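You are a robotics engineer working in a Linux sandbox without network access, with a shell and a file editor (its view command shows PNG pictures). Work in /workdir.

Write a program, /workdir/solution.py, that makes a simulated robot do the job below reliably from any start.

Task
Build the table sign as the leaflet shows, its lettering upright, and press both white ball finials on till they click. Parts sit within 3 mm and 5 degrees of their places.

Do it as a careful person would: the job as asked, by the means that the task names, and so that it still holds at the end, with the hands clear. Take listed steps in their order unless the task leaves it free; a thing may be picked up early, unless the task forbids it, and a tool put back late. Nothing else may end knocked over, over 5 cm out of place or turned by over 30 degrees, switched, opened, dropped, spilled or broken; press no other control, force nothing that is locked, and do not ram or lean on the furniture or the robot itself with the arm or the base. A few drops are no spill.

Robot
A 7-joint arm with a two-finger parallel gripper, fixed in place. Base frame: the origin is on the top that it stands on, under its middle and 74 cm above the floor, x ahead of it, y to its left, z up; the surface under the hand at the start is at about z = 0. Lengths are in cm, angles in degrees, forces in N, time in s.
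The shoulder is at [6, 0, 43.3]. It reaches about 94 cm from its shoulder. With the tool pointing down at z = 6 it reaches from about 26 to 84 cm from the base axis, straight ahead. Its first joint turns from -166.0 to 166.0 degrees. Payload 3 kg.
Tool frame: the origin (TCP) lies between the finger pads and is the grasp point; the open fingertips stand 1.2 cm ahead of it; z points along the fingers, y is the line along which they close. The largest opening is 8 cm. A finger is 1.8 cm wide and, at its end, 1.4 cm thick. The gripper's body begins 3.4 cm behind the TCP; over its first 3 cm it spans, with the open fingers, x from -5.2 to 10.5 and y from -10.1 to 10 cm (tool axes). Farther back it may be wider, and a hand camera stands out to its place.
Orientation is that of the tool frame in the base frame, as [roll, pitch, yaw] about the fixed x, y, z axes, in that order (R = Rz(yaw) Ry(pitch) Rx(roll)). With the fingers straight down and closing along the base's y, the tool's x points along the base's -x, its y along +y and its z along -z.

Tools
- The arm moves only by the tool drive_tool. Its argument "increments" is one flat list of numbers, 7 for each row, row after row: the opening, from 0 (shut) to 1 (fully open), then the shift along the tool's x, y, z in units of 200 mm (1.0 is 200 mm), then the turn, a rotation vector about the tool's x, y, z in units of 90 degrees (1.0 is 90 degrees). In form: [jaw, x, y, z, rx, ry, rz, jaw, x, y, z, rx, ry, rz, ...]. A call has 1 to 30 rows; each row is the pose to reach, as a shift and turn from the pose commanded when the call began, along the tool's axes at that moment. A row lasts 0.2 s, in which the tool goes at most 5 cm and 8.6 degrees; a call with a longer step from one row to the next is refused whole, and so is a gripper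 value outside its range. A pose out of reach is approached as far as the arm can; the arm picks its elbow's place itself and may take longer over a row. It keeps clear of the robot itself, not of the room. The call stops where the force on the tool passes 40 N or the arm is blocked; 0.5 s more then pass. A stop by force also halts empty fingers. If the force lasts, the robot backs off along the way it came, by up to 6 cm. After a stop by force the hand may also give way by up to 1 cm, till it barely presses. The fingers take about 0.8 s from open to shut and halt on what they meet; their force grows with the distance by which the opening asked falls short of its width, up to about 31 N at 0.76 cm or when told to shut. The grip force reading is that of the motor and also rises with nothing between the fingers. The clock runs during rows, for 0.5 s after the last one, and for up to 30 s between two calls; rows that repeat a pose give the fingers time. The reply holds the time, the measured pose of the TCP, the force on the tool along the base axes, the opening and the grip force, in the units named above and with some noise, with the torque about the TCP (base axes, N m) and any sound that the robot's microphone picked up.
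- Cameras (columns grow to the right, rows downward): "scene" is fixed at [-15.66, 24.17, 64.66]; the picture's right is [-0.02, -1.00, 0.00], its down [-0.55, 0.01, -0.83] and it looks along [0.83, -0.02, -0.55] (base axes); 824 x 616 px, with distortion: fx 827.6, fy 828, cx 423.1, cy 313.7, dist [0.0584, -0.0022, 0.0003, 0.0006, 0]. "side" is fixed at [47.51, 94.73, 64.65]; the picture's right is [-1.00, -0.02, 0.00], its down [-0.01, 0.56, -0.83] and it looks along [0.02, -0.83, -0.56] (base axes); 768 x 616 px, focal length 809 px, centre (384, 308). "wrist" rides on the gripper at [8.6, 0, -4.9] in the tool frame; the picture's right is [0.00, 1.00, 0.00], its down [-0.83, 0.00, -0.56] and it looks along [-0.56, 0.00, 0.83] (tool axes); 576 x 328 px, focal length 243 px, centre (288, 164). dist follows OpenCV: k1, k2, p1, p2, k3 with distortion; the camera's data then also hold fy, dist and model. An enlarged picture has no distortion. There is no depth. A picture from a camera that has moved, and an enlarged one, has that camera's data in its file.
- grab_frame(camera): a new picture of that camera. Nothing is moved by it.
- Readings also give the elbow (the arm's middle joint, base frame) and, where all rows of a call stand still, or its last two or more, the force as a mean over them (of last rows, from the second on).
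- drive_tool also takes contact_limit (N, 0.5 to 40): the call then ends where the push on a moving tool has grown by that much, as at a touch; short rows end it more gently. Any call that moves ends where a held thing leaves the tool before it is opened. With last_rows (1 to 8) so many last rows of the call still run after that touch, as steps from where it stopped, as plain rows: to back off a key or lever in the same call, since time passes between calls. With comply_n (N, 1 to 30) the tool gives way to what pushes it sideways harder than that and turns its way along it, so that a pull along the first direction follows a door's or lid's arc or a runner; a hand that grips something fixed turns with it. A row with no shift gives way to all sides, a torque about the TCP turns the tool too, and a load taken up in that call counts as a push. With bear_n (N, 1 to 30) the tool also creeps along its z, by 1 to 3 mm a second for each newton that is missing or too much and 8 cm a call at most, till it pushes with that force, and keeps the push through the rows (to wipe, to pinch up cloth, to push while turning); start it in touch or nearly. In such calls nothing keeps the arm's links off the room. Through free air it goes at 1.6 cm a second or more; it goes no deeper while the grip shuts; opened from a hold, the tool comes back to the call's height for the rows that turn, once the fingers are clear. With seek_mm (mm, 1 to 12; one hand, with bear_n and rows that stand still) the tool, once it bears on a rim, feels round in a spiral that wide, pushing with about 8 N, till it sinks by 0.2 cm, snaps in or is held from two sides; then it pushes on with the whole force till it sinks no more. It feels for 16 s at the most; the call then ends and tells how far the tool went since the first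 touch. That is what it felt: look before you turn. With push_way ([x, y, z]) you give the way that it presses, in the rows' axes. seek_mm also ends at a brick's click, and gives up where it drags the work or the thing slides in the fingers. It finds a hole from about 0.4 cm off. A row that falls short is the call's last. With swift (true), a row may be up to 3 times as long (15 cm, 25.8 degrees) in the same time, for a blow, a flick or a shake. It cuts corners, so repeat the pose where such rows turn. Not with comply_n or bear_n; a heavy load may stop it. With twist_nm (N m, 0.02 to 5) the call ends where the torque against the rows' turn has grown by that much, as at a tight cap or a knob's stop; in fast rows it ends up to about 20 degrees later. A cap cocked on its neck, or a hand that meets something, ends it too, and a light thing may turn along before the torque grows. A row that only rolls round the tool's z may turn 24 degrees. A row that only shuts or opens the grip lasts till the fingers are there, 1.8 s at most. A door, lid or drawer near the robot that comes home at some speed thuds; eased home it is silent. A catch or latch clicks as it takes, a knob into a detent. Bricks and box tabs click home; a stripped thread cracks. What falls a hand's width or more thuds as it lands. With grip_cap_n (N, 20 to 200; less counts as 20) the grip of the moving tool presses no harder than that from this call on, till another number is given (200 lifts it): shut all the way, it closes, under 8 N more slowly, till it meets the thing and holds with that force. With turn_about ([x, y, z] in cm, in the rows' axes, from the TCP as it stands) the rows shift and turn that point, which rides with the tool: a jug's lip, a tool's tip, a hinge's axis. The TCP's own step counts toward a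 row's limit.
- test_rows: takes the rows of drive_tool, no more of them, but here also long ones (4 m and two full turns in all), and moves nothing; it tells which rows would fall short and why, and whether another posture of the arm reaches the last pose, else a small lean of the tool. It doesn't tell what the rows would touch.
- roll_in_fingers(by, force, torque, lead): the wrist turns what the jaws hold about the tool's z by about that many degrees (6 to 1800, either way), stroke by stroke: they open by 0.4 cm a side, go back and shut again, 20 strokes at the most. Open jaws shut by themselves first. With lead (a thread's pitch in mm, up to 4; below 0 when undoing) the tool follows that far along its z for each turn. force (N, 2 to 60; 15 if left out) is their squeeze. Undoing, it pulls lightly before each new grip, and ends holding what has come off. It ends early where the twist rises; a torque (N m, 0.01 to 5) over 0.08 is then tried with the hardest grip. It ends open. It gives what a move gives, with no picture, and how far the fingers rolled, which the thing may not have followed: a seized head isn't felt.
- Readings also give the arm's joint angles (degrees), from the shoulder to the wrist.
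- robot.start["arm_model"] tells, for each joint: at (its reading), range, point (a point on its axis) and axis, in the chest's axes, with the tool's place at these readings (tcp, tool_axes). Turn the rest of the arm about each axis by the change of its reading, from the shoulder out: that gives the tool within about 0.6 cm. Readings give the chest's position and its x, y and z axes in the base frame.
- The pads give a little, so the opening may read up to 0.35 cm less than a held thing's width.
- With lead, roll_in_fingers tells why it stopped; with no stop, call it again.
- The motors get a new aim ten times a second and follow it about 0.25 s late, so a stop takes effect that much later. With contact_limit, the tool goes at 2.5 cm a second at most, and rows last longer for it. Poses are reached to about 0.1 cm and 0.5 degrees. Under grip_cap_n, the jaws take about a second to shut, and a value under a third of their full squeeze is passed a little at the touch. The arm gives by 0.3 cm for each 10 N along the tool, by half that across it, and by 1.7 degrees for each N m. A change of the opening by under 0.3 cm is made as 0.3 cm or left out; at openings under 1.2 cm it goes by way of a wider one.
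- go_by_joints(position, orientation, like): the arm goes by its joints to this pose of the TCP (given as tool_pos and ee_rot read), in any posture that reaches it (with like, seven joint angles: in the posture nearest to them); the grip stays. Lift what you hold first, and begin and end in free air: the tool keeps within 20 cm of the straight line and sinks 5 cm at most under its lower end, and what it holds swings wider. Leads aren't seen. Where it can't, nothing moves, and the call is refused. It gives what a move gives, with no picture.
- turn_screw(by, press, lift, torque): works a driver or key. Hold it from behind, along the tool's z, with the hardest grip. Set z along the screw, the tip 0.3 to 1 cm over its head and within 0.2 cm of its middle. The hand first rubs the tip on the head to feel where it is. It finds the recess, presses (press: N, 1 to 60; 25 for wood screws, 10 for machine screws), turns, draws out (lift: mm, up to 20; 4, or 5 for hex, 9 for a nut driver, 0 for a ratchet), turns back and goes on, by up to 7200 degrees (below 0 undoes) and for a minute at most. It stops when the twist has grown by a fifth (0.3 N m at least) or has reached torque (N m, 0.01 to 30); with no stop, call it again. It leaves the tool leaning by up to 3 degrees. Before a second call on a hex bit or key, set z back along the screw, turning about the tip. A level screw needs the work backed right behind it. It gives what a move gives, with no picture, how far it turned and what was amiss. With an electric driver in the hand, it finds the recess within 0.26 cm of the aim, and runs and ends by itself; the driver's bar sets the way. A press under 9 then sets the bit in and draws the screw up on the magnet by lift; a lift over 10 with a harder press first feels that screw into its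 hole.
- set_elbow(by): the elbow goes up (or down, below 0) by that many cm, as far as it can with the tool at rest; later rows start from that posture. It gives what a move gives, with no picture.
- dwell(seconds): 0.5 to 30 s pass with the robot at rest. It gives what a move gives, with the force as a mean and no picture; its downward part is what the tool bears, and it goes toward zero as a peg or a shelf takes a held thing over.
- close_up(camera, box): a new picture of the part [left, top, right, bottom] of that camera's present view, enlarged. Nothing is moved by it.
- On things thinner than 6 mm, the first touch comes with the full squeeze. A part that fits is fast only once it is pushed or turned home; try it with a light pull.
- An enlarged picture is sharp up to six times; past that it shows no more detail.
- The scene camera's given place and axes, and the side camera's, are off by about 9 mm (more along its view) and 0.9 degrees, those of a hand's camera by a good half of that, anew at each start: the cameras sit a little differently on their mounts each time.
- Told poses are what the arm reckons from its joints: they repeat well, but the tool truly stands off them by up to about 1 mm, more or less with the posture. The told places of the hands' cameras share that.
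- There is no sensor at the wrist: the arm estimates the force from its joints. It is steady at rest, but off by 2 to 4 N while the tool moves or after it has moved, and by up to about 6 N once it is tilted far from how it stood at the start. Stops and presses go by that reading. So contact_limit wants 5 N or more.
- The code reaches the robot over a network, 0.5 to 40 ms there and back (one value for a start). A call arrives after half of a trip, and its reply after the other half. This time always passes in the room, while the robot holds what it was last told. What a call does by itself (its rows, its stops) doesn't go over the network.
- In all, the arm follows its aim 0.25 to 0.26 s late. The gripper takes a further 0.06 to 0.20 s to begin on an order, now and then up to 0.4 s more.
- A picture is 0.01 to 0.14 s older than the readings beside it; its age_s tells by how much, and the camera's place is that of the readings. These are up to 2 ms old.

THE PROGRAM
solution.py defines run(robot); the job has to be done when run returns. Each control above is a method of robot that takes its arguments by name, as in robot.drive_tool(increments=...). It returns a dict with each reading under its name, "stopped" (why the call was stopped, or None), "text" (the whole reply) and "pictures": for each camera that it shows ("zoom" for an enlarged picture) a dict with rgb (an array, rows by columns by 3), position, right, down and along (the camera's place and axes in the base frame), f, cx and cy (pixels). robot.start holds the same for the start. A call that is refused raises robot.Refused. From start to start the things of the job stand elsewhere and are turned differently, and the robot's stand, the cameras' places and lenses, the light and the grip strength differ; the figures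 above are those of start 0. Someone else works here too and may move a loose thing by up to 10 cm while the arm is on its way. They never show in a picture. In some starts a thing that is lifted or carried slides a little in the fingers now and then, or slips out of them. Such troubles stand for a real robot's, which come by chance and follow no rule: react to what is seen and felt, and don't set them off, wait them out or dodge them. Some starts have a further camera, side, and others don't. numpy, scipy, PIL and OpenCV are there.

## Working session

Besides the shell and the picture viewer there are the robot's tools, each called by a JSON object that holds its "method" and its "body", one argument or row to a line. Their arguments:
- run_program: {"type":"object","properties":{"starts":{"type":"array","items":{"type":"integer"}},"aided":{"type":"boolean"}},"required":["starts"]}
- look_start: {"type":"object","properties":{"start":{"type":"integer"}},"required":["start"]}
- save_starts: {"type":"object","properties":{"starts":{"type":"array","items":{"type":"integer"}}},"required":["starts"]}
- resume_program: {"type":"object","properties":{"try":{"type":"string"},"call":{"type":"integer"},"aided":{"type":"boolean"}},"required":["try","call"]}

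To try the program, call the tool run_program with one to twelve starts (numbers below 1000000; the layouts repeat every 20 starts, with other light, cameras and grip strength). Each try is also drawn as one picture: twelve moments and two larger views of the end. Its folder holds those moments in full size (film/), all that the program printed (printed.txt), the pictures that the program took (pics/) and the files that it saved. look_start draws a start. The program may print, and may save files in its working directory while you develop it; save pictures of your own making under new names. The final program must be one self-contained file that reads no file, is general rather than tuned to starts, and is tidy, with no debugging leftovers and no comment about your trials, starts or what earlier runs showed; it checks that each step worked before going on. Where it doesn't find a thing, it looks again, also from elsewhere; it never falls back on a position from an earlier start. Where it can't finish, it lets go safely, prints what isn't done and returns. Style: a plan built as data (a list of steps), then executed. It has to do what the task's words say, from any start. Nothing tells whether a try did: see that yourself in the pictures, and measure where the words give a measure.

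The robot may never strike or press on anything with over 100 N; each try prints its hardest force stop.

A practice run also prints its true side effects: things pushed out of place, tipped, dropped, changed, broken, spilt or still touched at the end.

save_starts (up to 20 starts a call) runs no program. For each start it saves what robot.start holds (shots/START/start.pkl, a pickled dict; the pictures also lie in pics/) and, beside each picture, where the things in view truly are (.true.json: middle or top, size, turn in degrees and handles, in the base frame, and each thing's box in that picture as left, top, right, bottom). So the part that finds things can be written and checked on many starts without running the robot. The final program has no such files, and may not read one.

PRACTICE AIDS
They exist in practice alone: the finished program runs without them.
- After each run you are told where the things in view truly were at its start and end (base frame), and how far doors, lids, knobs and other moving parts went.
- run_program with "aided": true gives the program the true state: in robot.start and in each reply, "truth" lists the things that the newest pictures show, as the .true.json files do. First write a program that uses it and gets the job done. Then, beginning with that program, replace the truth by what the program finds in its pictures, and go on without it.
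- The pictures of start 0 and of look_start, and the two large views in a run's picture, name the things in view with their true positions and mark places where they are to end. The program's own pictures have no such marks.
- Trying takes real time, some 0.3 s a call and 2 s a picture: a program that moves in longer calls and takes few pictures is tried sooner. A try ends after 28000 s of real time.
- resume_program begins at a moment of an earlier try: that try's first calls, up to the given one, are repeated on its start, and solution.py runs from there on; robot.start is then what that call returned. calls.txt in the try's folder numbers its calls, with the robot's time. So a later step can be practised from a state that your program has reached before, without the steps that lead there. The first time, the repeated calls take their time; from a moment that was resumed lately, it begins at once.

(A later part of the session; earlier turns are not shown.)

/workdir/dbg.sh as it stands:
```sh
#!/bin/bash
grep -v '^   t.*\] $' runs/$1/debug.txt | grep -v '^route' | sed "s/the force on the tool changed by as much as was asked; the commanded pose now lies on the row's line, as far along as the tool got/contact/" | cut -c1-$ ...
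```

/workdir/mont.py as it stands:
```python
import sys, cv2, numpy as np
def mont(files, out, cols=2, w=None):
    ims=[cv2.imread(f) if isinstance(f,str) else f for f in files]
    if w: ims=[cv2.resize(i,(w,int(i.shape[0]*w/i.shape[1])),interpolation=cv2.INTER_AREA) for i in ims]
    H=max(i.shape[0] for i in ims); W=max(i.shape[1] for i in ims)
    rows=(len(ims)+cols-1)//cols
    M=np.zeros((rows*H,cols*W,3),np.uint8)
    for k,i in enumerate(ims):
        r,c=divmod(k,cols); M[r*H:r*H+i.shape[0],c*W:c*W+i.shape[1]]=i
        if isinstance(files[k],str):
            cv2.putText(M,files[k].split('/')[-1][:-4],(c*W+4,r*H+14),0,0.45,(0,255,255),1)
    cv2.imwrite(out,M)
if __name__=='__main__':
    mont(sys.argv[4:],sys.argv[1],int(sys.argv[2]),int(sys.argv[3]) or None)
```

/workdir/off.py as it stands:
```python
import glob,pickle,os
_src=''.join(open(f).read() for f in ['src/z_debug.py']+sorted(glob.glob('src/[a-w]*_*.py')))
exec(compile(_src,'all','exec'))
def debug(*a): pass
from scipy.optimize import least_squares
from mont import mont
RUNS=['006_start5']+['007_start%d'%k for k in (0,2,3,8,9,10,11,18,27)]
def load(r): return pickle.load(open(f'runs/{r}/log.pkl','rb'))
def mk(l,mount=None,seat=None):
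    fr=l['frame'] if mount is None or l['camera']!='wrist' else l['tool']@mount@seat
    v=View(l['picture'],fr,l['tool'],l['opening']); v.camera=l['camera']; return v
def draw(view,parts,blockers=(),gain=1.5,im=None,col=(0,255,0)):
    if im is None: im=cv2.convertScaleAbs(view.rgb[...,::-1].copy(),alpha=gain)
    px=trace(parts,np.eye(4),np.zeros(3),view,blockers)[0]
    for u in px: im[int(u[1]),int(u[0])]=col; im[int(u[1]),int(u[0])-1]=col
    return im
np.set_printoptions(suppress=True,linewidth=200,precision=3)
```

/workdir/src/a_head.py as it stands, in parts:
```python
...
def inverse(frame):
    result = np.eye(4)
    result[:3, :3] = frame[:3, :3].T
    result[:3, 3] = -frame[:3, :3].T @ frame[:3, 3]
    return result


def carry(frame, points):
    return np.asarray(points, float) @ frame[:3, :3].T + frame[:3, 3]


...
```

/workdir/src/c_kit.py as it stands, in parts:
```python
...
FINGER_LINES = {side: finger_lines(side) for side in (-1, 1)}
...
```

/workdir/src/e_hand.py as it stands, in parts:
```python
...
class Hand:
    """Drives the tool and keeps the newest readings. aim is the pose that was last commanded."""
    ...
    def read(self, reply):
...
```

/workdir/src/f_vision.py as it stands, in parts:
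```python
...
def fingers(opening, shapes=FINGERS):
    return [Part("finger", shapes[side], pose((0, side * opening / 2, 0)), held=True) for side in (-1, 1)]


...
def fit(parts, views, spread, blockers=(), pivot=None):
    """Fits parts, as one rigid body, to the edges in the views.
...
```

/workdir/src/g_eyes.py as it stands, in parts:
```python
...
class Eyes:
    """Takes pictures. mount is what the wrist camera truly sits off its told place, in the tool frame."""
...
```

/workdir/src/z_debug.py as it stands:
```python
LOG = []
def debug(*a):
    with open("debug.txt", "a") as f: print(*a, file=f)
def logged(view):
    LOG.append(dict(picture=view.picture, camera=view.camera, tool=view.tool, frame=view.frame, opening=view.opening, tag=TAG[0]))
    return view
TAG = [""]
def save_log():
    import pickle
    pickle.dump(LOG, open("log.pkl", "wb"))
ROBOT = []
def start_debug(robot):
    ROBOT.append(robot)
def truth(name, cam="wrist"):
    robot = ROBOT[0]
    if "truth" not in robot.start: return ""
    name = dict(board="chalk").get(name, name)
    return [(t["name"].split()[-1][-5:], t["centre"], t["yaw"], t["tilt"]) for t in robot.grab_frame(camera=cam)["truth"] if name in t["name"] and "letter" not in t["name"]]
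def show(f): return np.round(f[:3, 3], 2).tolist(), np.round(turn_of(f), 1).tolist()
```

{"method": "run_program", "body": {
  "starts": [0,1,2,4,5,6,7,8,9,13,14,15],
  "aided": true
}}

```text
start 0: the program ran to its end; ended at 332 s after 271 calls; force stops 0; side effects: none; picture: runs/012_start0/film.png
truly, at the start (base frame, cm): terrazzo sign foot middle [52.2, 25.7, 1.6], turned 105.0 degrees; grooved post middle [69.2, 40.4, 8.0], turned -45.0 degrees; grooved post middle [73.7, 35.9, 8.0], turned -45.0 degrees; treats chalkboard middle [52.7, 6.7, 7.2], turned -135.0 degrees; white ball finial middle [39.9, 17.5, 1.1], turned 147.0 degrees; white ball finial middle [67.5, 28.8, 1.1], turned 121.0 degrees; leaflet middle [77.7, 8.7, 13.3], turned -132.0 degrees; pink letter block middle [31.3, -4.5, 1.5], turned -135.0 degrees; red letter block middle [27.4, -9.0, 1.5], turned 45.0 degrees; yellow letter block middle [26.9, 0.7, 1.5], turned -45.0 degrees; leaflet middle [37.7, -39.2, 13.3], turned -135.0 degrees; purple letter block middle [22.8, -4.1, 1.5], turned -135.0 degrees
truly, at the end (base frame, cm): terrazzo sign foot middle [52.2, 25.7, 1.6], turned 105.0 degrees; grooved post middle [50.6, 32.2, 8.7], turned 105.0 degrees; grooved post middle [53.9, 19.3, 8.7], turned -75.0 degrees; treats chalkboard middle [52.2, 25.7, 9.2], turned -76.0 degrees; white ball finial middle [50.4, 32.7, 16.1], turned -110.0 degrees; white ball finial middle [54.0, 18.8, 16.1], turned 46.0 degrees; leaflet middle [77.7, 8.7, 13.3], turned -132.0 degrees

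start 1: the program ran to its end; ended at 364 s after 274 calls; force stops 0; side effects: none; picture: runs/012_start1/film.png
truly, at the start (base frame, cm): terrazzo sign foot middle [54.4, 24.3, 1.6], turned 127.0 degrees; grooved post middle [62.1, 40.4, 8.0], turned -45.0 degrees; grooved post middle [66.6, 35.9, 8.0], turned -45.0 degrees; treats chalkboard middle [45.6, 6.7, 7.2], turned -135.0 degrees; white ball finial middle [45.1, 19.5, 1.1], turned -17.0 degrees; white ball finial middle [33.4, 29.9, 1.1], turned -69.0 degrees; leaflet middle [74.9, 8.2, 13.3], turned -139.0 degrees; pink letter block middle [24.3, -4.5, 1.5], turned -135.0 degrees; yellow letter block middle [19.8, 0.7, 1.5], turned -45.0 degrees; red letter block middle [20.3, -9.0, 1.5], turned 45.0 degrees; purple letter block middle [15.7, -4.1, 1.5], turned -135.0 degrees
truly, at the end (base frame, cm): terrazzo sign foot middle [54.4, 24.3, 1.6], turned 127.0 degrees; grooved post middle [50.4, 29.7, 8.7], turned 127.0 degrees; grooved post middle [58.5, 19.0, 8.7], turned -53.0 degrees; treats chalkboard middle [54.4, 24.4, 9.2], turned 127.0 degrees; white ball finial middle [58.8, 18.6, 16.1], turned 172.0 degrees; white ball finial middle [50.1, 30.1, 16.1], turned -126.0 degrees; leaflet middle [74.9, 8.2, 13.3], turned -139.0 degrees

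start 2: the program ran to its end; ended at 378 s after 294 calls; force stops 0; side effects: none; picture: runs/012_start2/film.png
truly, at the start (base frame, cm): terrazzo sign foot middle [42.1, -17.1, 1.6], turned -22.0 degrees; grooved post middle [57.5, -20.3, 8.0], turned -90.0 degrees; grooved post middle [57.5, -26.7, 8.0], turned -90.0 degrees; treats chalkboard middle [22.0, -32.5, 7.2], turned -180.0 degrees; white ball finial middle [10.9, -29.5, 1.1], turned 143.0 degrees; white ball finial middle [26.5, -10.5, 1.1], turned 149.0 degrees
truly, at the end (base frame, cm): terrazzo sign foot middle [42.1, -17.1, 1.6], turned -22.0 degrees; grooved post middle [35.9, -14.6, 8.7], turned 157.0 degrees; grooved post middle [48.2, -19.6, 8.7], turned -24.0 degrees; treats chalkboard middle [42.1, -17.1, 9.2], turned 158.0 degrees; white ball finial middle [48.7, -19.8, 16.1], turned -68.0 degrees; white ball finial middle [35.4, -14.4, 16.1], turned 37.0 degrees; leaflet middle [54.9, -50.3, 13.3], turned -170.0 degrees

start 4: the program ran to its end; ended at 334 s after 259 calls; force stops 0; side effects: none; picture: runs/012_start4/film.png
truly, at the start (base frame, cm): terrazzo sign foot middle [41.5, 29.4, 1.6], turned 120.0 degrees; grooved post middle [69.2, 40.4, 8.0], turned -45.0 degrees; grooved post middle [73.7, 35.9, 8.0], turned -45.0 degrees; treats chalkboard middle [52.7, 6.7, 7.2], turned -135.0 degrees; white ball finial middle [68.1, 33.2, 1.1], turned -8.0 degrees; white ball finial middle [44.6, 7.3, 1.1], turned -81.0 degrees
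truly, at the end (base frame, cm): terrazzo sign foot middle [41.5, 29.4, 1.6], turned 120.0 degrees; grooved post middle [44.8, 23.6, 8.7], turned -60.0 degrees; grooved post middle [38.2, 35.2, 8.7], turned 120.0 degrees; treats chalkboard middle [41.5, 29.4, 9.2], turned -60.0 degrees; white ball finial middle [45.1, 23.2, 16.1], turned 47.0 degrees; white ball finial middle [38.0, 35.6, 16.1], turned 73.0 degrees

start 5: the program ran to its end; ended at 534 s after 404 calls; force stops 0; side effects: none; picture: runs/012_start5/film.png
truly, at the start (base frame, cm): terrazzo sign foot middle [15.5, 56.9, 1.6], turned -144.0 degrees; grooved post middle [20.3, 77.5, 8.0], turned 0.0 degrees; grooved post middle [26.7, 77.5, 8.0], turned 0.0 degrees; treats chalkboard middle [32.5, 42.0, 7.2], turned -90.0 degrees; white ball finial middle [19.1, 69.6, 1.1], turned 70.0 degrees; white ball finial middle [24.7, 30.8, 1.1], turned -38.0 degrees; yellow letter block middle [18.5, 19.5, 1.5], turned 0.0 degrees
truly, at the end (base frame, cm): terrazzo sign foot middle [15.5, 56.9, 1.6], turned -144.0 degrees; grooved post middle [20.9, 60.9, 8.7], turned 36.0 degrees; grooved post middle [10.2, 53.0, 8.7], turned -143.0 degrees; treats chalkboard middle [15.5, 56.9, 9.2], turned -144.0 degrees; white ball finial middle [9.8, 52.7, 16.1], turned 22.0 degrees; white ball finial middle [21.3, 61.2, 16.1], turned -98.0 degrees
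TROUBLE find the parts the arm did not get there (None)
TROUBLE find the parts the arm did not get there (None)

start 6: the program ran to its end; ended at 289 s after 239 calls; force stops 0; side effects: none; picture: runs/012_start6/film.png
truly, at the start (base frame, cm): terrazzo sign foot middle [22.5, 41.1, 1.6], turned 11.0 degrees; grooved post middle [20.3, 57.5, 8.0], turned 0.0 degrees; grooved post middle [26.7, 57.5, 8.0], turned 0.0 degrees; treats chalkboard middle [32.5, 22.0, 7.2], turned -90.0 degrees; white ball finial middle [16.8, 29.8, 1.1], turned 44.0 degrees; white ball finial middle [28.7, 31.2, 1.1], turned -136.0 degrees; pink letter block middle [25.3, -1.0, 1.5], turned -90.0 degrees
truly, at the end (base frame, cm): terrazzo sign foot middle [22.5, 41.1, 1.6], turned 11.0 degrees; grooved post middle [16.0, 39.8, 8.7], turned -168.0 degrees; grooved post middle [29.0, 42.4, 8.7], turned 13.0 degrees; treats chalkboard middle [22.5, 41.1, 9.2], turned -169.0 degrees; white ball finial middle [16.8, 29.8, 1.1], turned 44.0 degrees; white ball finial middle [29.5, 42.6, 16.1], turned -93.0 degrees
TROUBLE press the second finial on the hand has no room to take and mount the finial
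TROUBLE press the second finial on the hand has no room to take and mount the finial
TROUBLE press the second finial on the hand has no room to take and mount the finial

start 7: the program ran to its end; ended at 334 s after 260 calls; force stops 0; side effects: none; picture: runs/012_start7/film.png
truly, at the start (base frame, cm): terrazzo sign foot middle [23.8, -61.1, 1.6], turned 30.0 degrees; grooved post middle [36.9, -65.6, 8.0], turned -135.0 degrees; grooved post middle [32.4, -70.2, 8.0], turned -135.0 degrees; treats chalkboard middle [3.2, -49.2, 7.2], turned 135.0 degrees; white ball finial middle [6.0, -28.6, 1.1], turned 75.0 degrees; white ball finial middle [32.5, -45.0, 1.1], turned 171.0 degrees
truly, at the end (base frame, cm): terrazzo sign foot middle [23.8, -61.2, 1.6], turned 30.0 degrees; grooved post middle [29.5, -57.8, 8.7], turned 30.0 degrees; grooved post middle [18.0, -64.5, 8.7], turned -149.0 degrees; treats chalkboard middle [23.7, -61.2, 9.2], turned -150.0 degrees; white ball finial middle [29.9, -57.5, 16.1], turned 106.0 degrees; white ball finial middle [17.6, -64.8, 16.1], turned 168.0 degrees; leaflet middle [6.4, -83.3, 13.3], turned 135.0 degrees

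start 8: the program ran to its end; ended at 349 s after 281 calls; force stops 0; side effects: none; picture: runs/012_start8/film.png
truly, at the start (base frame, cm): terrazzo sign foot middle [35.6, 17.5, 1.6], turned 82.0 degrees; grooved post middle [51.5, 29.8, 8.0], turned -45.0 degrees; grooved post middle [56.0, 25.3, 8.0], turned -45.0 degrees; treats chalkboard middle [35.0, -3.9, 7.2], turned -135.0 degrees; white ball finial middle [34.1, -11.5, 1.1], turned -89.0 degrees; white ball finial middle [27.2, -1.5, 1.1], turned -21.0 degrees; leaflet middle [65.9, 10.0, 13.3], turned -149.0 degrees
truly, at the end (base frame, cm): terrazzo sign foot middle [35.6, 17.5, 1.6], turned 82.0 degrees; grooved post middle [34.6, 10.9, 8.7], turned -99.0 degrees; grooved post middle [36.6, 24.1, 8.7], turned 80.0 degrees; treats chalkboard middle [35.6, 17.4, 9.2], turned -98.0 degrees; white ball finial middle [36.7, 24.6, 16.1], turned 66.0 degrees; white ball finial middle [34.6, 10.4, 16.1], turned -24.0 degrees; leaflet middle [65.9, 10.0, 13.3], turned -149.0 degrees

start 9: the program ran to its end; ended at 344 s after 264 calls; force stops 0; side effects: none; picture: runs/012_start9/film.png
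truly, at the start (base frame, cm): terrazzo sign foot middle [40.5, 15.8, 1.6], turned -101.0 degrees; grooved post middle [58.5, 29.8, 8.0], turned -45.0 degrees; grooved post middle [63.1, 25.3, 8.0], turned -45.0 degrees; treats chalkboard middle [42.1, -3.9, 7.2], turned -135.0 degrees; white ball finial middle [28.8, 7.5, 1.1], turned 18.0 degrees; white ball finial middle [47.9, 5.2, 1.1], turned -49.0 degrees; leaflet middle [61.6, -4.6, 13.3], turned -132.0 degrees
truly, at the end (base frame, cm): terrazzo sign foot middle [40.5, 15.9, 1.6], turned -101.0 degrees; grooved post middle [39.3, 9.3, 8.7], turned -101.0 degrees; grooved post middle [41.8, 22.4, 8.7], turned 80.0 degrees; treats chalkboard middle [40.6, 15.9, 9.2], turned -101.0 degrees; white ball finial middle [39.2, 8.8, 16.1], turned -25.0 degrees; white ball finial middle [41.9, 22.9, 16.1], turned 123.0 degrees; leaflet middle [61.6, -4.6, 13.3], turned -132.0 degrees

start 13: the program ran to its end; ended at 337 s after 260 calls; force stops 0; side effects: none; picture: runs/012_start13/film.png
truly, at the start (base frame, cm): terrazzo sign foot middle [20.3, 46.2, 1.6], turned 81.0 degrees; grooved post middle [15.3, 72.5, 8.0], turned 0.0 degrees; grooved post middle [21.7, 72.5, 8.0], turned 0.0 degrees; treats chalkboard middle [27.5, 37.0, 7.2], turned -90.0 degrees; white ball finial middle [21.3, 67.1, 1.1], turned 154.0 degrees; white ball finial middle [6.2, 55.1, 1.1], turned -136.0 degrees; pink letter block middle [20.3, 14.0, 1.5], turned -90.0 degrees; yellow letter block middle [13.5, 14.5, 1.5], turned 0.0 degrees; red letter block middle [20.7, 8.0, 1.5], turned 90.0 degrees
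truly, at the end (base frame, cm): terrazzo sign foot middle [20.3, 46.2, 1.6], turned 81.0 degrees; grooved post middle [19.3, 39.6, 8.7], turned -99.0 degrees; grooved post middle [21.4, 52.8, 8.7], turned 81.0 degrees; treats chalkboard middle [20.4, 46.2, 9.2], turned 81.0 degrees; white ball finial middle [21.4, 53.3, 16.1], turned 149.0 degrees; white ball finial middle [19.2, 39.1, 16.1], turned -173.0 degrees; pink letter block middle [20.3, 14.0, 1.5], turned -90.0 degrees; yellow letter block middle [13.5, 14.5, 1.5], turned 0.0 degrees

start 14: the program ran to its end; ended at 62 s after 82 calls; force stops 0; side effects: none; picture: runs/012_start14/film.png
truly, at the start (base frame, cm): terrazzo sign foot middle [13.2, 44.3, 1.6], turned -160.0 degrees; grooved post middle [15.3, 77.5, 8.0], turned 0.0 degrees; grooved post middle [21.7, 77.5, 8.0], turned 0.0 degrees; treats chalkboard middle [27.5, 42.0, 7.2], turned -90.0 degrees; white ball finial middle [10.3, 80.2, 1.1], turned -124.0 degrees; white ball finial middle [1.4, 54.8, 1.1], turned 15.0 degrees
truly, at the end (base frame, cm): terrazzo sign foot middle [13.2, 44.3, 1.6], turned -160.0 degrees; grooved post middle [15.3, 77.5, 8.0], turned 0.0 degrees; grooved post middle [21.7, 77.5, 8.0], turned 0.0 degrees; treats chalkboard middle [27.5, 42.0, 7.2], turned -90.0 degrees; white ball finial middle [10.3, 80.2, 1.1], turned -124.0 degrees; white ball finial middle [1.4, 54.8, 1.1], turned 15.0 degrees
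TROUBLE find the parts the arm did not get there (None)
TROUBLE find the parts the arm did not get there (None)
TROUBLE find the parts the arm did not get there (None)

start 15: the program ran to its end; ended at 391 s after 298 calls; force stops 0; side effects: none; picture: runs/012_start15/film.png
truly, at the start (base frame, cm): terrazzo sign foot middle [14.0, 46.7, 1.6], turned 175.0 degrees; grooved post middle [15.3, 62.5, 8.0], turned 0.0 degrees; grooved post middle [21.7, 62.5, 8.0], turned 0.0 degrees; treats chalkboard middle [27.5, 27.0, 7.2], turned -90.0 degrees; white ball finial middle [29.1, 47.8, 1.1], turned 19.0 degrees; white ball finial middle [-0.6, 45.0, 1.1], turned -21.0 degrees
truly, at the end (base frame, cm): terrazzo sign foot middle [14.0, 46.7, 1.6], turned 175.0 degrees; grooved post middle [7.4, 47.2, 8.7], turned 177.0 degrees; grooved post middle [20.7, 46.2, 8.7], turned -5.0 degrees; treats chalkboard middle [14.1, 46.7, 9.2], turned 175.0 degrees; white ball finial middle [19.2, 46.3, 16.0], turned -122.0 degrees; white ball finial middle [6.9, 47.2, 16.1], turned 10.0 degrees
TROUBLE press the first finial on the finial is not in the fingers
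```

```bash
cd /workdir; grep -v '^fit\|^spot' runs/012_start14/debug.txt | cut -c1-330 | head -40; echo; grep -v '^fit\|^spot' runs/012_start5/debug.txt | cut -c1-330 | head -40
```

```text
   t 0.0 p [-24.34, 50.39, 35.69] F [0.0, 0.0, 0.0] w 8.0 q [11, -50, 95, 111, 53, 73, 88] 
===== find the parts
   t 3.4 p [-24.41, 50.34, 42.0] F [-0.6, 2.8, -0.2] w 8.0 q [13, -50, 88, 107, 51, 81, 88] 
   t 4.4 p [-24.4, 50.35, 41.97] F [-0.6, 2.9, -0.2] w 8.0 q [13, -50, 88, 107, 51, 81, 88] 
route level 20 lack -0.3 gap 2.3 [[78.0, -23.0, 0.0, 142.0, 0.0, 70.0, 0.0]]
   t 7.8 p [-8.23, 45.95, 56.16] F [-0.5, 2.7, 1.0] w 8.0 q [2, -83, 51, 116, 68, 112, 29] ["out of reach, approached as far as the arm can: row 8 (row 8: the arm would meet the robot's body; short by 2.1 cm and 3.0 degrees)"]
   t 8.8 p [-8.22, 45.95, 56.15] F [-1.1, 3.0, 0.3] w 8.0 q [2, -83, 51, 116, 68, 112, 29] 
   t 9.8 p [-8.22, 45.94, 56.15] F [-1.1, 3.0, 0.3] w 8.0 q [2, -83, 51, 116, 68, 112, 29] 
route level 20 lack -0.3 gap 2.3 [[78.0, -23.0, 0.0, 142.0, 0.0, 70.0, 0.0]]
   t 10.8 p [-7.83, 44.11, 58.66] F [0.3, 3.0, 0.7] w 8.0 q [-1, -86, 45, 116, 69, 118, 25] ["out of reach, approached as far as the arm can: row 2 (row 2: the arm would meet the robot's body; short by 0.9 cm and 1.0 degrees)"]
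   t 11.9 p [-7.82, 44.12, 58.66] F [0.3, 2.9, 0.8] w 8.0 q [-1, -86, 45, 116, 69, 118, 25] 
route level 20 lack -0.3 gap 2.3 [[78.0, -23.0, 0.0, 142.0, 0.0, 70.0, 0.0]]
   t 12.9 p [-7.69, 43.07, 59.99] F [-1.3, 1.9, -0.8] w 8.0 q [-3, -88, 41, 117, 71, 121, 23] ["out of reach, approached as far as the arm can: row 2 (row 2: the arm would meet the robot's body; short by 2.4 cm and 2.0 degrees)"]
   t 13.9 p [-7.67, 43.07, 59.99] F [-1.4, 1.9, -0.8] w 8.0 q [-3, -88, 41, 117, 71, 121, 23] 
   t 14.9 p [-7.68, 43.07, 59.99] F [-1.4, 1.9, -0.8] w 8.0 q [-3, -88, 41, 117, 71, 121, 23] 
route level 20 lack -0.3 gap 2.3 [[78.0, -23.0, 0.0, 142.0, 0.0, 70.0, 0.0]]
   t 15.7 p [-7.56, 42.64, 60.5] F [0.0, 2.0, 1.0] w 8.0 q [-4, -89, 40, 117, 71, 123, 21] ["out of reach, approached as far as the arm can: row 1 (row 1: the arm would meet the robot's body; short by 0.7 cm and 1.0 degrees)"]
   t 16.8 p [-7.57, 42.63, 60.51] F [0.1, 2.0, 0.9] w 8.0 q [-4, -89, 40, 117, 71, 123, 21] 
route level 20 lack -0.3 gap 2.3 [[78.0, -23.0, 0.0, 142.0, 0.0, 70.0, 0.0]]
   t 17.5 p [-7.57, 42.63, 60.51] F [0.1, 2.0, 0.9] w 8.0 q [-4, -89, 40, 117, 71, 123, 21] ["out of reach, approached as far as the arm can: row 1 (row 1: the arm would meet the robot's body; short by 1.3 cm and 1.0 degrees)"]
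   t 18.6 p [-7.57, 42.63, 60.51] F [0.1, 2.0, 0.9] w 8.0 q [-4, -89, 40, 117, 71, 123, 21] 
TROUBLE the arm did not get there (None) [('foot', [13.2, 44.3, 1.6], -160.0, 0), ('post', [15.3, 77.5, 8.0], 0.0, 0), ('post', [21.7, 77.5, 8.0], 0.0, 0), ('board', [27.5, 42.0, 7.2], -90.0, 0), ('inial', [10.3, 80.2, 1.1], -124.0, 0), ('inial', [1.4, 54.8, 1.1], 15.0, 0)] [('foot', [13.2, 44.3, 1.6], -160.0, 0), ('post', [15.3
   t 22.9 p [-7.57, 42.63, 60.51] F [0.1, 2.0, 0.9] w 4.2 q [-4, -89, 40, 117, 71, 123, 21] 
   t 23.9 p [-7.57, 42.63, 60.51] F [0.1, 2.0, 0.9] w 4.2 q [-4, -89, 40, 117, 71, 123, 21] 
AFTER [('foot', [13.2, 44.3, 1.6], -160.0, 0), ('post', [15.3, 77.5, 8.0], 0.0, 0), ('post', [21.7, 77.5, 8.0], 0.0, 0), ('board', [27.5, 42.0, 7.2], -90.0, 0), ('inial', [10.3, 80.2, 1.1], -124.0, 0), ('inial', [1.4, 54.8, 1.1], 15.0, 0)] [('foot', [13.2, 44.3, 1.6], -160.0, 0), ('post', [15.3, 77.5, 8.0], 0.0, 0), ('post', [21
   t 26.8 p [-7.57, 42.63, 60.51] F [0.1, 2.0, 0.9] w 4.2 q [-4, -89, 40, 117, 71, 123, 21] 
route level 20 lack -0.3 gap 2.3 [[78.0, -23.0, 0.0, 142.0, 0.0, 70.0, 0.0]]
   t 27.6 p [-7.57, 42.63, 60.51] F [0.1, 2.0, 0.9] w 4.2 q [-4, -89, 40, 117, 71, 123, 21] ["out of reach, approached as far as the arm can: row 1 (row 1: the arm would meet the robot's body; short by 1.3 cm and 1.0 degrees)"]
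   t 28.7 p [-7.57, 42.63, 60.51] F [0.2, 2.0, 0.9] w 4.2 q [-4, -89, 40, 117, 71, 123, 21] 
   t 29.7 p [-7.57, 42.63, 60.51] F [0.1, 2.0, 0.9] w 4.2 q [-4, -89, 40, 117, 71, 123, 21] 
route level 20 lack -0.3 gap 2.3 [[78.0, -23.0, 0.0, 142.0, 0.0, 70.0, 0.0]]
   t 30.6 p [-7.57, 42.63, 60.51] F [0.1, 2.0, 0.9] w 4.2 q [-4, -89, 40, 117, 71, 123, 21] ["out of reach, approached as far as the arm can: row 1 (row 1: the arm would meet the robot's body; short by 1.3 cm and 1.0 degrees)"]
   t 31.6 p [-7.57, 42.63, 60.51] F [0.1, 2.0, 0.8] w 4.2 q [-4, -89, 40, 117, 71, 123, 21] 
route level 20 lack -0.3 gap 2.3 [[78.0, -23.0, 0.0, 142.0, 0.0, 70.0, 0.0]]
   t 32.4 p [-7.57, 42.63, 60.51] F [0.1, 2.0, 0.8] w 4.2 q [-4, -89, 40, 117, 71, 123, 21] ["out of reach, approached as far as the arm can: row 1 (row 1: the arm would meet the robot's body; short by 1.3 cm and 1.0 degrees)"]
   t 33.4 p [-7.57, 42.63, 60.51] F [0.0, 2.0, 0.9] w 4.2 q [-4, -89, 40, 117, 71, 123, 21] 
   t 34.4 p [-7.57, 42.63, 60.51] F [0.0, 2.0, 0.8] w 4.2 q [-4, -89, 40, 117, 71, 123, 21] 
route level 20 lack -0.3 gap 2.3 [[78.0, -23.0, 0.0, 142.0, 0.0, 70.0, 0.0]]
   t 35.3 p [-7.57, 42.63, 60.51] F [0.0, 2.1, 0.8] w 4.2 q [-4, -89, 40, 117, 71, 123, 21] ["out of reach, approached as far as the arm can: row 1 (row 1: the arm would meet the robot's body; short by 1.3 cm and 1.0 degrees)"]
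   t 36.3 p [-7.57, 42.63, 60.51] F [0.0, 2.1, 0.9] w 4.2 q [-4, -89, 40, 117, 71, 123, 21] 

   t 0.0 p [-7.2, 40.43, 30.39] F [0.0, 0.0, 0.0] w 8.0 q [64, -13, 46, 150, 14, 40, 98] 
===== find the parts
   t 3.9 p [-7.18, 40.36, 42.07] F [-0.6, -0.5, -0.6] w 8.0 q [82, -23, 25, 142, 11, 59, 99] 
   t 4.9 p [-7.21, 40.39, 42.02] F [-0.4, -1.2, -0.9] w 8.0 q [82, -23, 25, 142, 11, 59, 99] 
   t 8.0 p [13.2, 37.27, 42.01] F [1.2, 0.0, -1.2] w 8.0 q [79, -23, 0, 142, 0, 70, 0] 
   t 9.0 p [13.18, 37.27, 42.02] F [1.3, 0.1, -1.1] w 8.0 q [79, -23, 0, 142, 0, 70, 0] 
route level 0 lack -0.3 gap 2.2 [[79.0, -23.0, 0.0, 142.0, -0.0, 71.0, 0.0]]
   t 10.3 p [13.25, 37.35, 42.0] F [1.1, -0.4, -0.9] w 8.0 q [79, -23, 0, 142, 0, 70, 0] 
   t 11.3 p [13.24, 37.35, 42.0] F [1.2, -0.4, -1.0] w 8.0 q [79, -23, 0, 142, 0, 70, 0] 
   t 12.0 p [13.21, 37.26, 42.0] F [0.8, -0.3, -1.4] w 8.0 q [79, -23, 0, 142, 0, 70, 0] 
   t 13.1 p [13.21, 37.26, 42.0] F [0.8, -0.3, -1.4] w 8.0 q [79, -23, 0, 142, 0, 70, 0] 
   t 14.4 p [13.21, 37.26, 42.0] F [0.9, -0.3, -1.4] w 8.0 q [79, -23, 0, 142, 0, 70, 0] 
mount q 0.6275504384469741
route level 20 lack -0.3 gap 2.1 [[52.0, -23.0, 0.0, 142.0, -2.0, 70.0, -12.0]]
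   t 19.0 p [29.92, 29.64, 42.01] F [0.6, 1.0, 0.1] w 8.0 q [64, -23, -11, 142, -7, 71, -8] 
   t 20.1 p [29.88, 29.67, 42.02] F [0.6, 1.2, 0.1] w 8.0 q [64, -23, -11, 142, -7, 71, -8] 
   t 20.8 p [29.9, 29.54, 41.99] F [0.7, 0.0, -1.4] w 8.0 q [64, -23, -12, 142, -7, 70, -8] 
   t 21.8 p [29.88, 29.58, 41.98] F [0.2, 0.2, -1.7] w 8.0 q [64, -23, -12, 142, -6, 70, -8] 
   t 23.2 p [29.88, 29.59, 41.98] F [0.2, 0.2, -1.7] w 8.0 q [64, -23, -12, 142, -6, 70, -8] 
mount q 0.7081433104816346
route level 20 lack -0.3 gap 2.1 [[106.0, -23.0, 0.0, 142.0, 2.0, 70.0, 12.0]]
   t 28.6 p [-5.16, 36.37, 41.9] F [1.5, 0.5, -1.1] w 8.0 q [89, -24, 16, 142, 8, 71, 7] 
   t 29.7 p [-5.11, 36.37, 41.92] F [1.4, 0.6, -1.1] w 8.0 q [89, -24, 16, 142, 8, 71, 7] 
   t 30.4 p [-5.19, 36.28, 42.0] F [0.3, -0.5, -1.1] w 8.0 q [89, -24, 16, 142, 8, 71, 6] 
   t 31.4 p [-5.18, 36.29, 41.99] F [0.3, -0.5, -1.0] w 8.0 q [89, -24, 16, 142, 8, 71, 6] 
   t 32.8 p [-5.18, 36.29, 41.99] F [0.3, -0.5, -1.0] w 8.0 q [89, -24, 16, 142, 8, 71, 6] 
mount q 0.6355214580955886
route level 20 lack -0.0 gap 1.8 [[19.0, -30.0, 0.0, 148.0, -0.0, 72.0, 0.0]]
   t 39.4 p [38.04, 11.03, 41.9] F [0.4, 0.3, -1.3] w 8.0 q [44, -33, -23, 148, -12, 73, 11] 
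   t 40.4 p [38.04, 11.08, 41.9] F [0.5, 0.3, -1.2] w 8.0 q [44, -33, -23, 148, -12, 73, 11] 
   t 41.1 p [38.2, 11.12, 41.97] F [-0.7, -0.1, 0.2] w 8.0 q [45, -33, -23, 148, -11, 73, 11] 
   t 42.2 p [38.2, 11.09, 42.0] F [-0.1, 0.1, 0.2] w 8.0 q [44, -33, -23, 148, -12, 73, 11] 
   t 43.5 p [38.2, 11.09, 42.0] F [-0.1, 0.2, 0.0] w 8.0 q [44, -33, -23, 148, -12, 73, 11] 
mount q 0.6161194445068691
route level 20 lack -0.3 gap 1.8 [[120.0, -30.0, 0.0, 148.0, -0.0, 72.0, 0.0]]
   t 51.5 p [-9.23, 30.28, 41.95] F [1.3, -0.8, -0.8] w 8.0 q [159, -39, -38, 148, -21, 76, 20] ["out of reach, approached as far as the arm can: row 18 (row 18: the arm would meet the robot's body; short by 0.7 cm and 1.0 degrees)"]
   t 52.5 p [-9.25, 30.27, 41.95] F [0.4, -0.5, -1.0] w 8.0 q [159, -39, -38, 148, -21, 76, 20] 
   t 53.5 p [-9.25, 30.26, 41.95] F [0.4, -0.6, -1.0] w 8.0 q [159, -39, -38, 148, -21, 76, 20] 
   t 56.5 p [13.27, 37.31, 41.97] F [0.9, -0.4, -0.2] w 8.0 q [78, -22, 0, 142, 0, 71, 0] 
   t 57.6 p [13.24, 37.32, 41.99] F [0.8, -0.6, -0.2] w 8.0 q [79, -22, 0, 142, 0, 71, 0] 
```

```bash
cd /workdir && ./dbg.sh 012_start15 600 | sed -n '/first finial/,$p' | head -70; grep -h "held q" runs/012_*/debug.txt | awk '{print}' | python3 -c "
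import sys,re
import numpy as np
for l in sys.stdin:
    m=re.match(r\"fit \['(\w+)'\] held q ([\d.]+) \[(.*?)\] \[(.*?)\]\",l)
    d=np.array(m[3].split(),float); t=np.array(m[4].split(),float)
    if abs(d).max()>0.2 or abs(t).max()>1.2 or float(m[2])<0.75: print(l.strip()[:150])
"
```

```text
===== press the first finial on
spot finial ([29.23, 48.25, 0.0], [0.0, 0.0, 0.0]) 0.81
fit ['finial']  q 0.96 [-0.17 -0.23 -0.  ] [ 0. -0.  0.] -> ([29.06, 48.02, -0.0], [0.0, -0.0, 0.0]) L46
best grip finial 7.2 ([0.0, 0.0, 1.66], [-41.5, -155.1, -7.3])
fit ['finial']  q 0.81 [-0.01 -0.12  0.01] [ 0.  0. -0.] -> ([29.04, 47.9, 0.01], [0.0, -0.0, -0.0]) L47
fit ['finial'] held q 0.94 [ 0.13  0.03 -0.11] [-0. -0. -0.] -> ([28.99, 47.9, 5.09], [-0.0, -0.0, -0.0]) L48
TRUTH [('inial', [29.1, 47.8, 6.1], 19.0, 0), ('inial', [-0.6, 45.0, 1.1], -21.0, 0)]
   t 264.1 p [22.29, 46.63, 26.42] F [-0.7, 0.4, 1.2] w 0.0 q [46, 10, 20, 134, 22, 45, 57] ['heard: thud', 'stopped in row 11: the held thing left the tool; the commanded pose is now the measured one']
LOST finial [('foot', [14.0, 46.7, 1.6], 175.0, 0), ('post', [7.4, 47.2, 8.7], 176.0, 0), ('post', [20.6, 46.1, 8.7], -5.0, 0), ('board', [14.1, 46.7, 9.2], 175.0, 0), ('inial', [26.7, 39.8, 1.2], -141.0, 147), ('inial', [-0.6, 45.0, 1.1], -21.0, 0), ('aflet', [47.0, 50.4, 13.3], -98.0, 0)]
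TROUBLE the finial is not in the fingers [('foot', [14.0, 46.7, 1.6], 175.0, 0), ('post', [7.4, 47.2, 8.7], 176.0, 0), ('post', [20.6, 46.1, 8.7], -5.0, 0), ('board', [14.1, 46.7, 9.2], 175.0, 0), ('inial', [26.7, 39.8, 1.2], -141.0, 147), ('inial', [-0.6, 45.0, 1.1], -21.0, 0), ('aflet', [47.0, 50.4, 13.3], -98.0, 0)] [('foot', [14.0, 46.7, 1.6], 175.0, 0), ('post', [7.4, 47.2, 8.7], 176.0, 0), ('post', [20.6, 46.1, 8.7], -5.0, 0), ('board', [14.1, 46.7, 9.2], 175.0, 0), ('inial', [26.7, 39.8, 1.2], -141.0, 147), ('inial', [-0.6, 45.0, 1.1], -21.0, 0), ('aflet', [47.0, 50.4, 13.3], -98.0, 0)]
AFTER [('foot', [14.0, 46.7, 1.6], 175.0, 0), ('post', [7.4, 47.2, 8.7], 176.0, 0), ('post', [20.6, 46.1, 8.7], -5.0, 0), ('board', [14.1, 46.7, 9.2], 175.0, 0), ('inial', [26.7, 39.8, 1.2], -141.0, 147), ('inial', [-0.6, 45.0, 1.1], -21.0, 0), ('aflet', [47.0, 50.4, 13.3], -98.0, 0)] [('foot', [14.0, 46.7, 1.6], 175.0, 0), ('post', [7.4, 47.2, 8.7], 176.0, 0), ('post', [20.6, 46.1, 8.7], -5.0, 0), ('board', [14.1, 46.7, 9.2], 175.0, 0), ('inial', [26.7, 39.8, 1.2], -141.0, 147), ('inial', [-0.6, 45.0, 1.1], -21.0, 0), ('aflet', [47.0, 50.4, 13.3], -98.0, 0)]
best grip finial 7.2 ([0.0, 0.0, 1.66], [-41.5, -155.1, -7.3])
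fit ['finial']  q 0.11 [-0.01 -0.02  0.  ] [ 0. -0. -0.] -> ([29.03, 47.88, 0.01], [0.0, -0.0, -0.0]) L49
NOT SEEN [('inial', [26.7, 39.8, 1.2], -141.0, 147), ('inial', [-0.6, 45.0, 1.1], -21.0, 0)]
spot finial ([26.48, 40.0, 0.0], [0.0, 0.0, 0.0]) 0.81
fit ['finial']  q 0.81 [ 0.08 -0.01  0.  ] [-0. -0. -0.] -> ([26.56, 39.98, 0.0], [-0.0, -0.0, -0.0]) L51
best grip finial 10.0 ([0.0, 0.0, 1.56], [-0.0, -170.0, -0.0])
fit ['finial']  q 0.71 [ 0.22 -0.03 -0.  ] [ 0. -0.  0.] -> ([26.78, 39.95, -0.0], [-0.0, -0.0, 0.0]) L52
fit ['finial'] held q 0.70 [-0.33 -0.04  0.01] [ 0.  -0.1  0. ] -> ([27.09, 39.97, 4.89], [-0.0, -0.1, 0.0]) L53
TRUTH [('inial', [26.7, 40.0, 6.2], -142.0, 149), ('inial', [-0.6, 45.0, 1.1], -21.0, 0)]
fit ['foot', 'post', 'post', 'board']  q 0.87 [ 0.06 -0.01 -0.  ] [-0.   0.  -0.1] -> ([14.06, 46.73, 0.01], [0.0, 0.0, 175.4]) L54
TRUTH [('foot', [14.0, 46.7, 1.6], 175.0, 0)]
fit ['finial'] held q 0.76 [-0.   -0.    0.07] [-0. -0. -0.] -> ([21.14, 46.21, 17.22], [0.3, 0.1, -4.4]) L55
TRUTH [('inial', [20.7, 46.2, 18.6], -143.0, 149), ('inial', [-0.6, 45.0, 1.1], -21.0, 0)]
fit ['foot', 'post', 'post', 'board']  q 0.93 [-0.01  0.01 -0.  ] [-0.   0.   0.1] -> ([14.05, 46.74, 0.01], [0.0, 0.0, 175.5]) L56
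TRUTH [('foot', [14.0, 46.7, 1.6], 175.0, 0)]
fit ['post']  q 0.90 [-0.06 -0.01 -0.01] [ 0.   0.  -0.3] -> ([20.58, 46.22, 1.39], [-0.0, 0.0, -4.5]) L57
lower to 1.6 free True left [-0.01 -0.03  1.5 ] [-0.1 -0.2 -0.4]
lower to 1.25 free True left [-0.01 -0.02  1.27] [-0.2 -0.2 -0.3]
   t 326.2 p [20.74, 46.34, 17.35] F [-0.2, -0.6, 0.0] w 2.21 q [52, 20, 18, 138, 7, 26, 67] ["stopped in row 5: contact"]
lower to -0.8 free False left [-0.03  0.09  0.66] [-0.2 -0.2 -0.3]
lower to -0.8393456185586352 free True left [-0.01  0.08 -0.34] [ 0.1 -0.2 -0.3]
fit ['finial']  q 0.26 [ 0.44 -0.25  0.03] [ 0.  0. -0.] -> ([21.52, 45.93, 15.01], [-0.0, 0.0, -4.5]) L58
TRUTH [('inial', [19.2, 46.3, 16.0], -124.0, 126), ('inial', [-0.6, 45.0, 1.1], -21.0, 0)]
===== press the second finial on
spot finial ([-0.77, 45.25, 0.0], [0.0, 0.0, 0.0]) 0.77
fit ['finial']  q 0.87 [ 0.06 -0.09  0.  ] [ 0. -0.  0.] -> ([-0.71, 45.16, 0.0], [0.0, -0.0, 0.0]) L60
best grip finial 5.7 ([0.0, 0.0, 1.56], [170.8, -45.8, 14.9])
fit ['finial']  q 0.69 [-0.02 -0.09  0.01] [-0. -0.  0.] -> ([-0.73, 45.06, 0.01], [-0.0, -0.0, 0.0]) L61
fit ['finial'] held q 0.89 [ 0.1  -0.01 -0.01] [-0.  -0.2 -0. ] -> ([-0.64, 44.95, 4.99], [0.2, 0.2, 0.0]) L62
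TRUTH [('inial', [19.2, 46.3, 16.0], -124.0, 126), ('inial', [-0.6, 44.9, 6.0], -21.0, 0)]
fit ['foot', 'post', 'post', 'board', 'finial']  q 0.82 [-0.04 -0.   -0.  ] [ 0.   0.  -0.1] -> ([14.02, 46.74, 0.01], [0.0, -0.0, 175.4]) L63
TRUTH [('foot', [14.0, 46.7, 1.6], 175.0, 0)]
fit ['finial'] held q 0.89 [ 0.01 -0.   -0.01] [-0.  -0.3 -0. ] -> ([6.84, 47.28, 17.31], [-0.0, 0.3, 25.6]) L64
TRUTH [('inial', [19.2, 46.3, 16.0], -124.0, 126), ('inial', [6.8, 47.3, 18.3], 5.0, 0)]
fit ['foot', 'post', 'post', 'board', 'finial']  q 0.81 [-0.08  0.01 -0.  ] [ 0.  -0.  -0.1] -> ([13.94, 46.75, 0.01], [0.0, -0.0, 175.3]) L65
TRUTH [('foot', [14.0, 46.7, 1.6], 175.0, 0)]
fit ['post']  q 0.93 [ 0.04 -0.   -0.  ] [ 0.  -0.   0.7] -> ([7.31, 47.28, 1.36], [0.0, -0.0, 176.1]) L66
lower to 1.6 free True left [-0.03  0.07  1.57] [ 0.1  0.3 -0.4]
lower to 1.25 free True left [ 0.04 -0.1   1.3 ] [ 0.1  0.3 -0.5]
   t 379.3 p [6.73, 47.38, 16.63] F [-0.8, -0.4, 0.6] w 2.19 q [66, 21, 22, 139, -40, 28, -52] ["stopped in row 7: contact"]
lower to -0.8 free False left [0.04 0.06 0.19] [ 0.1  0.3 -0.5]
   t 383.0 p [6.65, 47.37, 15.68] F [-0.2, -0.4, 13.9] w 2.19 q [67, 22, 21, 138, -43, 28, -50] ['heard: snap']
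lower to -1.3120684729933885 free True left [-0.03  0.05 -0.76] [ 0.  -0.1 -0.3]
fit ['finial']  q 0.78 [ 0.   -0.04  0.1 ] [-0. -0. -0.] -> ([6.82, 47.27, 15.06], [0.0, -0.0, 26.1]) L67
TRUTH [('inial', [19.2, 46.3, 16.0], -122.0, 126), ('inial', [6.9, 47.2, 16.1], 10.0, 0)]
===== take the hand away
fit ['board'] held q 0.77 [-0.22  0.04  0.05] [-0.2  1.1 -0.2] -> ([45.52, 6.69, 12.16], [-0.1, 1.2, 44.8]) L37
fit ['board'] held q 0.93 [ 0.2   0.01 -0.45] [ 0.2 -0.6  0.1] -> ([20.14, 46.13, 22.01], [0.6, 0.7, -98.6]) L42
fit ['finial'] held q 0.70 [-0.33 -0.04  0.01] [ 0.  -0.1  0. ] -> ([27.09, 39.97, 4.89], [-0.0, -0.1, 0.0]) L53
fit ['finial'] held q 0.95 [ 0.25  0.03 -0.07] [-0.  -0.1 -0. ] -> ([26.53, -10.7, 5.17], [0.1, 0.0, -0.0]) L52
fit ['finial'] held q 0.73 [ 0.01 -0.01 -0.  ] [-0.  -0.2 -0. ] -> ([45.04, 23.36, 17.22], [-0.1, -0.4, 59.9]) L59
fit ['finial'] held q 0.68 [ 0.1   0.02 -0.06] [ 0.  -0.1  0. ] -> ([24.8, 30.87, 5.03], [-0.1, 0.0, -0.0]) L94
fit ['finial'] held q 0.74 [0. 0. 0.] [ 0.  -0.3  0. ] -> ([21.23, 61.07, 17.26], [-0.5, 0.2, -53.6]) L96
fit ['finial'] held q 0.73 [ 0.05 -0.02 -0.07] [ 0.  -0.2  0. ] -> ([47.76, 5.27, 5.02], [-0.2, 0.0, 0.0]) L48
```

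```bash
cd /workdir && grep -h "mount q" runs/012_*/debug.txt | tr '\n' ' '; python3 - <<'E'
exec(open('off.py').read())
L=load('012_start5')
import pickle
st=pickle.load(open('shots/5/start.pkl','rb'))
ims=[]
idx=[i for i,l in enumerate(L) if l['tag'].startswith('finger')]
print(idx)
h=Hand(type('R',(),dict(start=st))); e=Eyes(type('R',(),dict(start=st)),h)
for k in range(0,len(idx)-1):
    if idx[k+1]!=idx[k]+1 or (k>0 and idx[k-1]==idx[k]-1): continue
    vs=[mk(L[i]) for i in idx[k:k+2]]
    parts=fingers(vs[0].opening,FINGER_LINES)
    ch,q=fit(parts,vs,(0.6,0.4,0.6,0.5,0.5,0.5),(),e.seat[:3,3])
    print(idx[k],round(q,2),show(inverse(ch)@e.seat@inverse(e.seat)), (carry(inverse(ch),e.seat[:3,3])-e.seat[:3,3]).round(2), vs[0].grain)
    for p in parts: p.frame=ch@p.frame
    if len(ims)<4 or q>0.8: ims+=[draw(v,parts,gain=3) for v in vs]
mont(ims[:6],'tmp/m.png',2)
E
```

```text
mount q 0.9804911467464328 mount q 0.9875491700858775 mount q 0.9521643317723156 mount q 0.9799694048933045 mount q 0.9541622421491005 mount q 0.9562307926487835 mount q 0.6275504384469741 mount q 0.7081433104816346 mount q 0.6355214580955886 mount q 0.6161194445068691 mount q 0.6511019086166798 mount q 0.5983511067362559 mount q 0.6507201728067291 mount q 0.9299770413583814 mount q 0.6306086224334567 mount q 0.9236684073607698 mount q 0.95052558008135 mount q 0.9601544078827249 mount q 0.9636881451393876 mount q 0.9652073445388915 [2, 3, 4, 6, 7, 8, 10, 11, 12, 14, 15, 16, 17, 19, 20, 21, 23, 24, 25, 27, 28, 29, 31, 32, 33, 34, 35, 36, 37, 39, 40, 41, 43, 44, 45, 46, 47, 48]
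2 0.63 ([-0.81, 0.4, 0.71], [0.3, 0.3, -0.2]) [-0.83  0.39  0.66] 0.14379067182540894
6 0.71 ([-0.75, 0.36, 0.67], [0.3, 0.2, -0.3]) [-0.77  0.34  0.65] 0.15284248650074006
10 0.64 ([-0.84, 0.42, 0.73], [0.2, 0.4, -0.3]) [-0.88  0.39  0.67] 0.14000525534152986
14 0.62 ([-0.78, 0.38, 0.69], [0.3, 0.2, -0.2]) [-0.8   0.38  0.66] 0.14235703110694886
19 0.65 ([-0.8, 0.39, 0.7], [0.3, 0.3, -0.2]) [-0.82  0.38  0.66] 0.1525597071647644
23 0.6 ([-0.76, 0.36, 0.67], [0.3, 0.1, -0.2]) [-0.76  0.35  0.66] 0.15459854364395142
27 0.65 ([-0.78, 0.38, 0.69], [0.3, 0.3, -0.1]) [-0.81  0.39  0.65] 0.14177700340747834
31 0.93 ([-0.75, 0.36, 0.67], [0.4, 0.3, -0.1]) [-0.78  0.38  0.62] 0.1383078193664551
39 0.63 ([-0.81, 0.4, 0.72], [0.2, 0.4, -0.3]) [-0.84  0.38  0.66] 0.14861313462257386
43 0.92 ([-0.75, 0.36, 0.67], [0.3, 0.3, -0.2]) [-0.78  0.36  0.63] 0.1491761600971222
```

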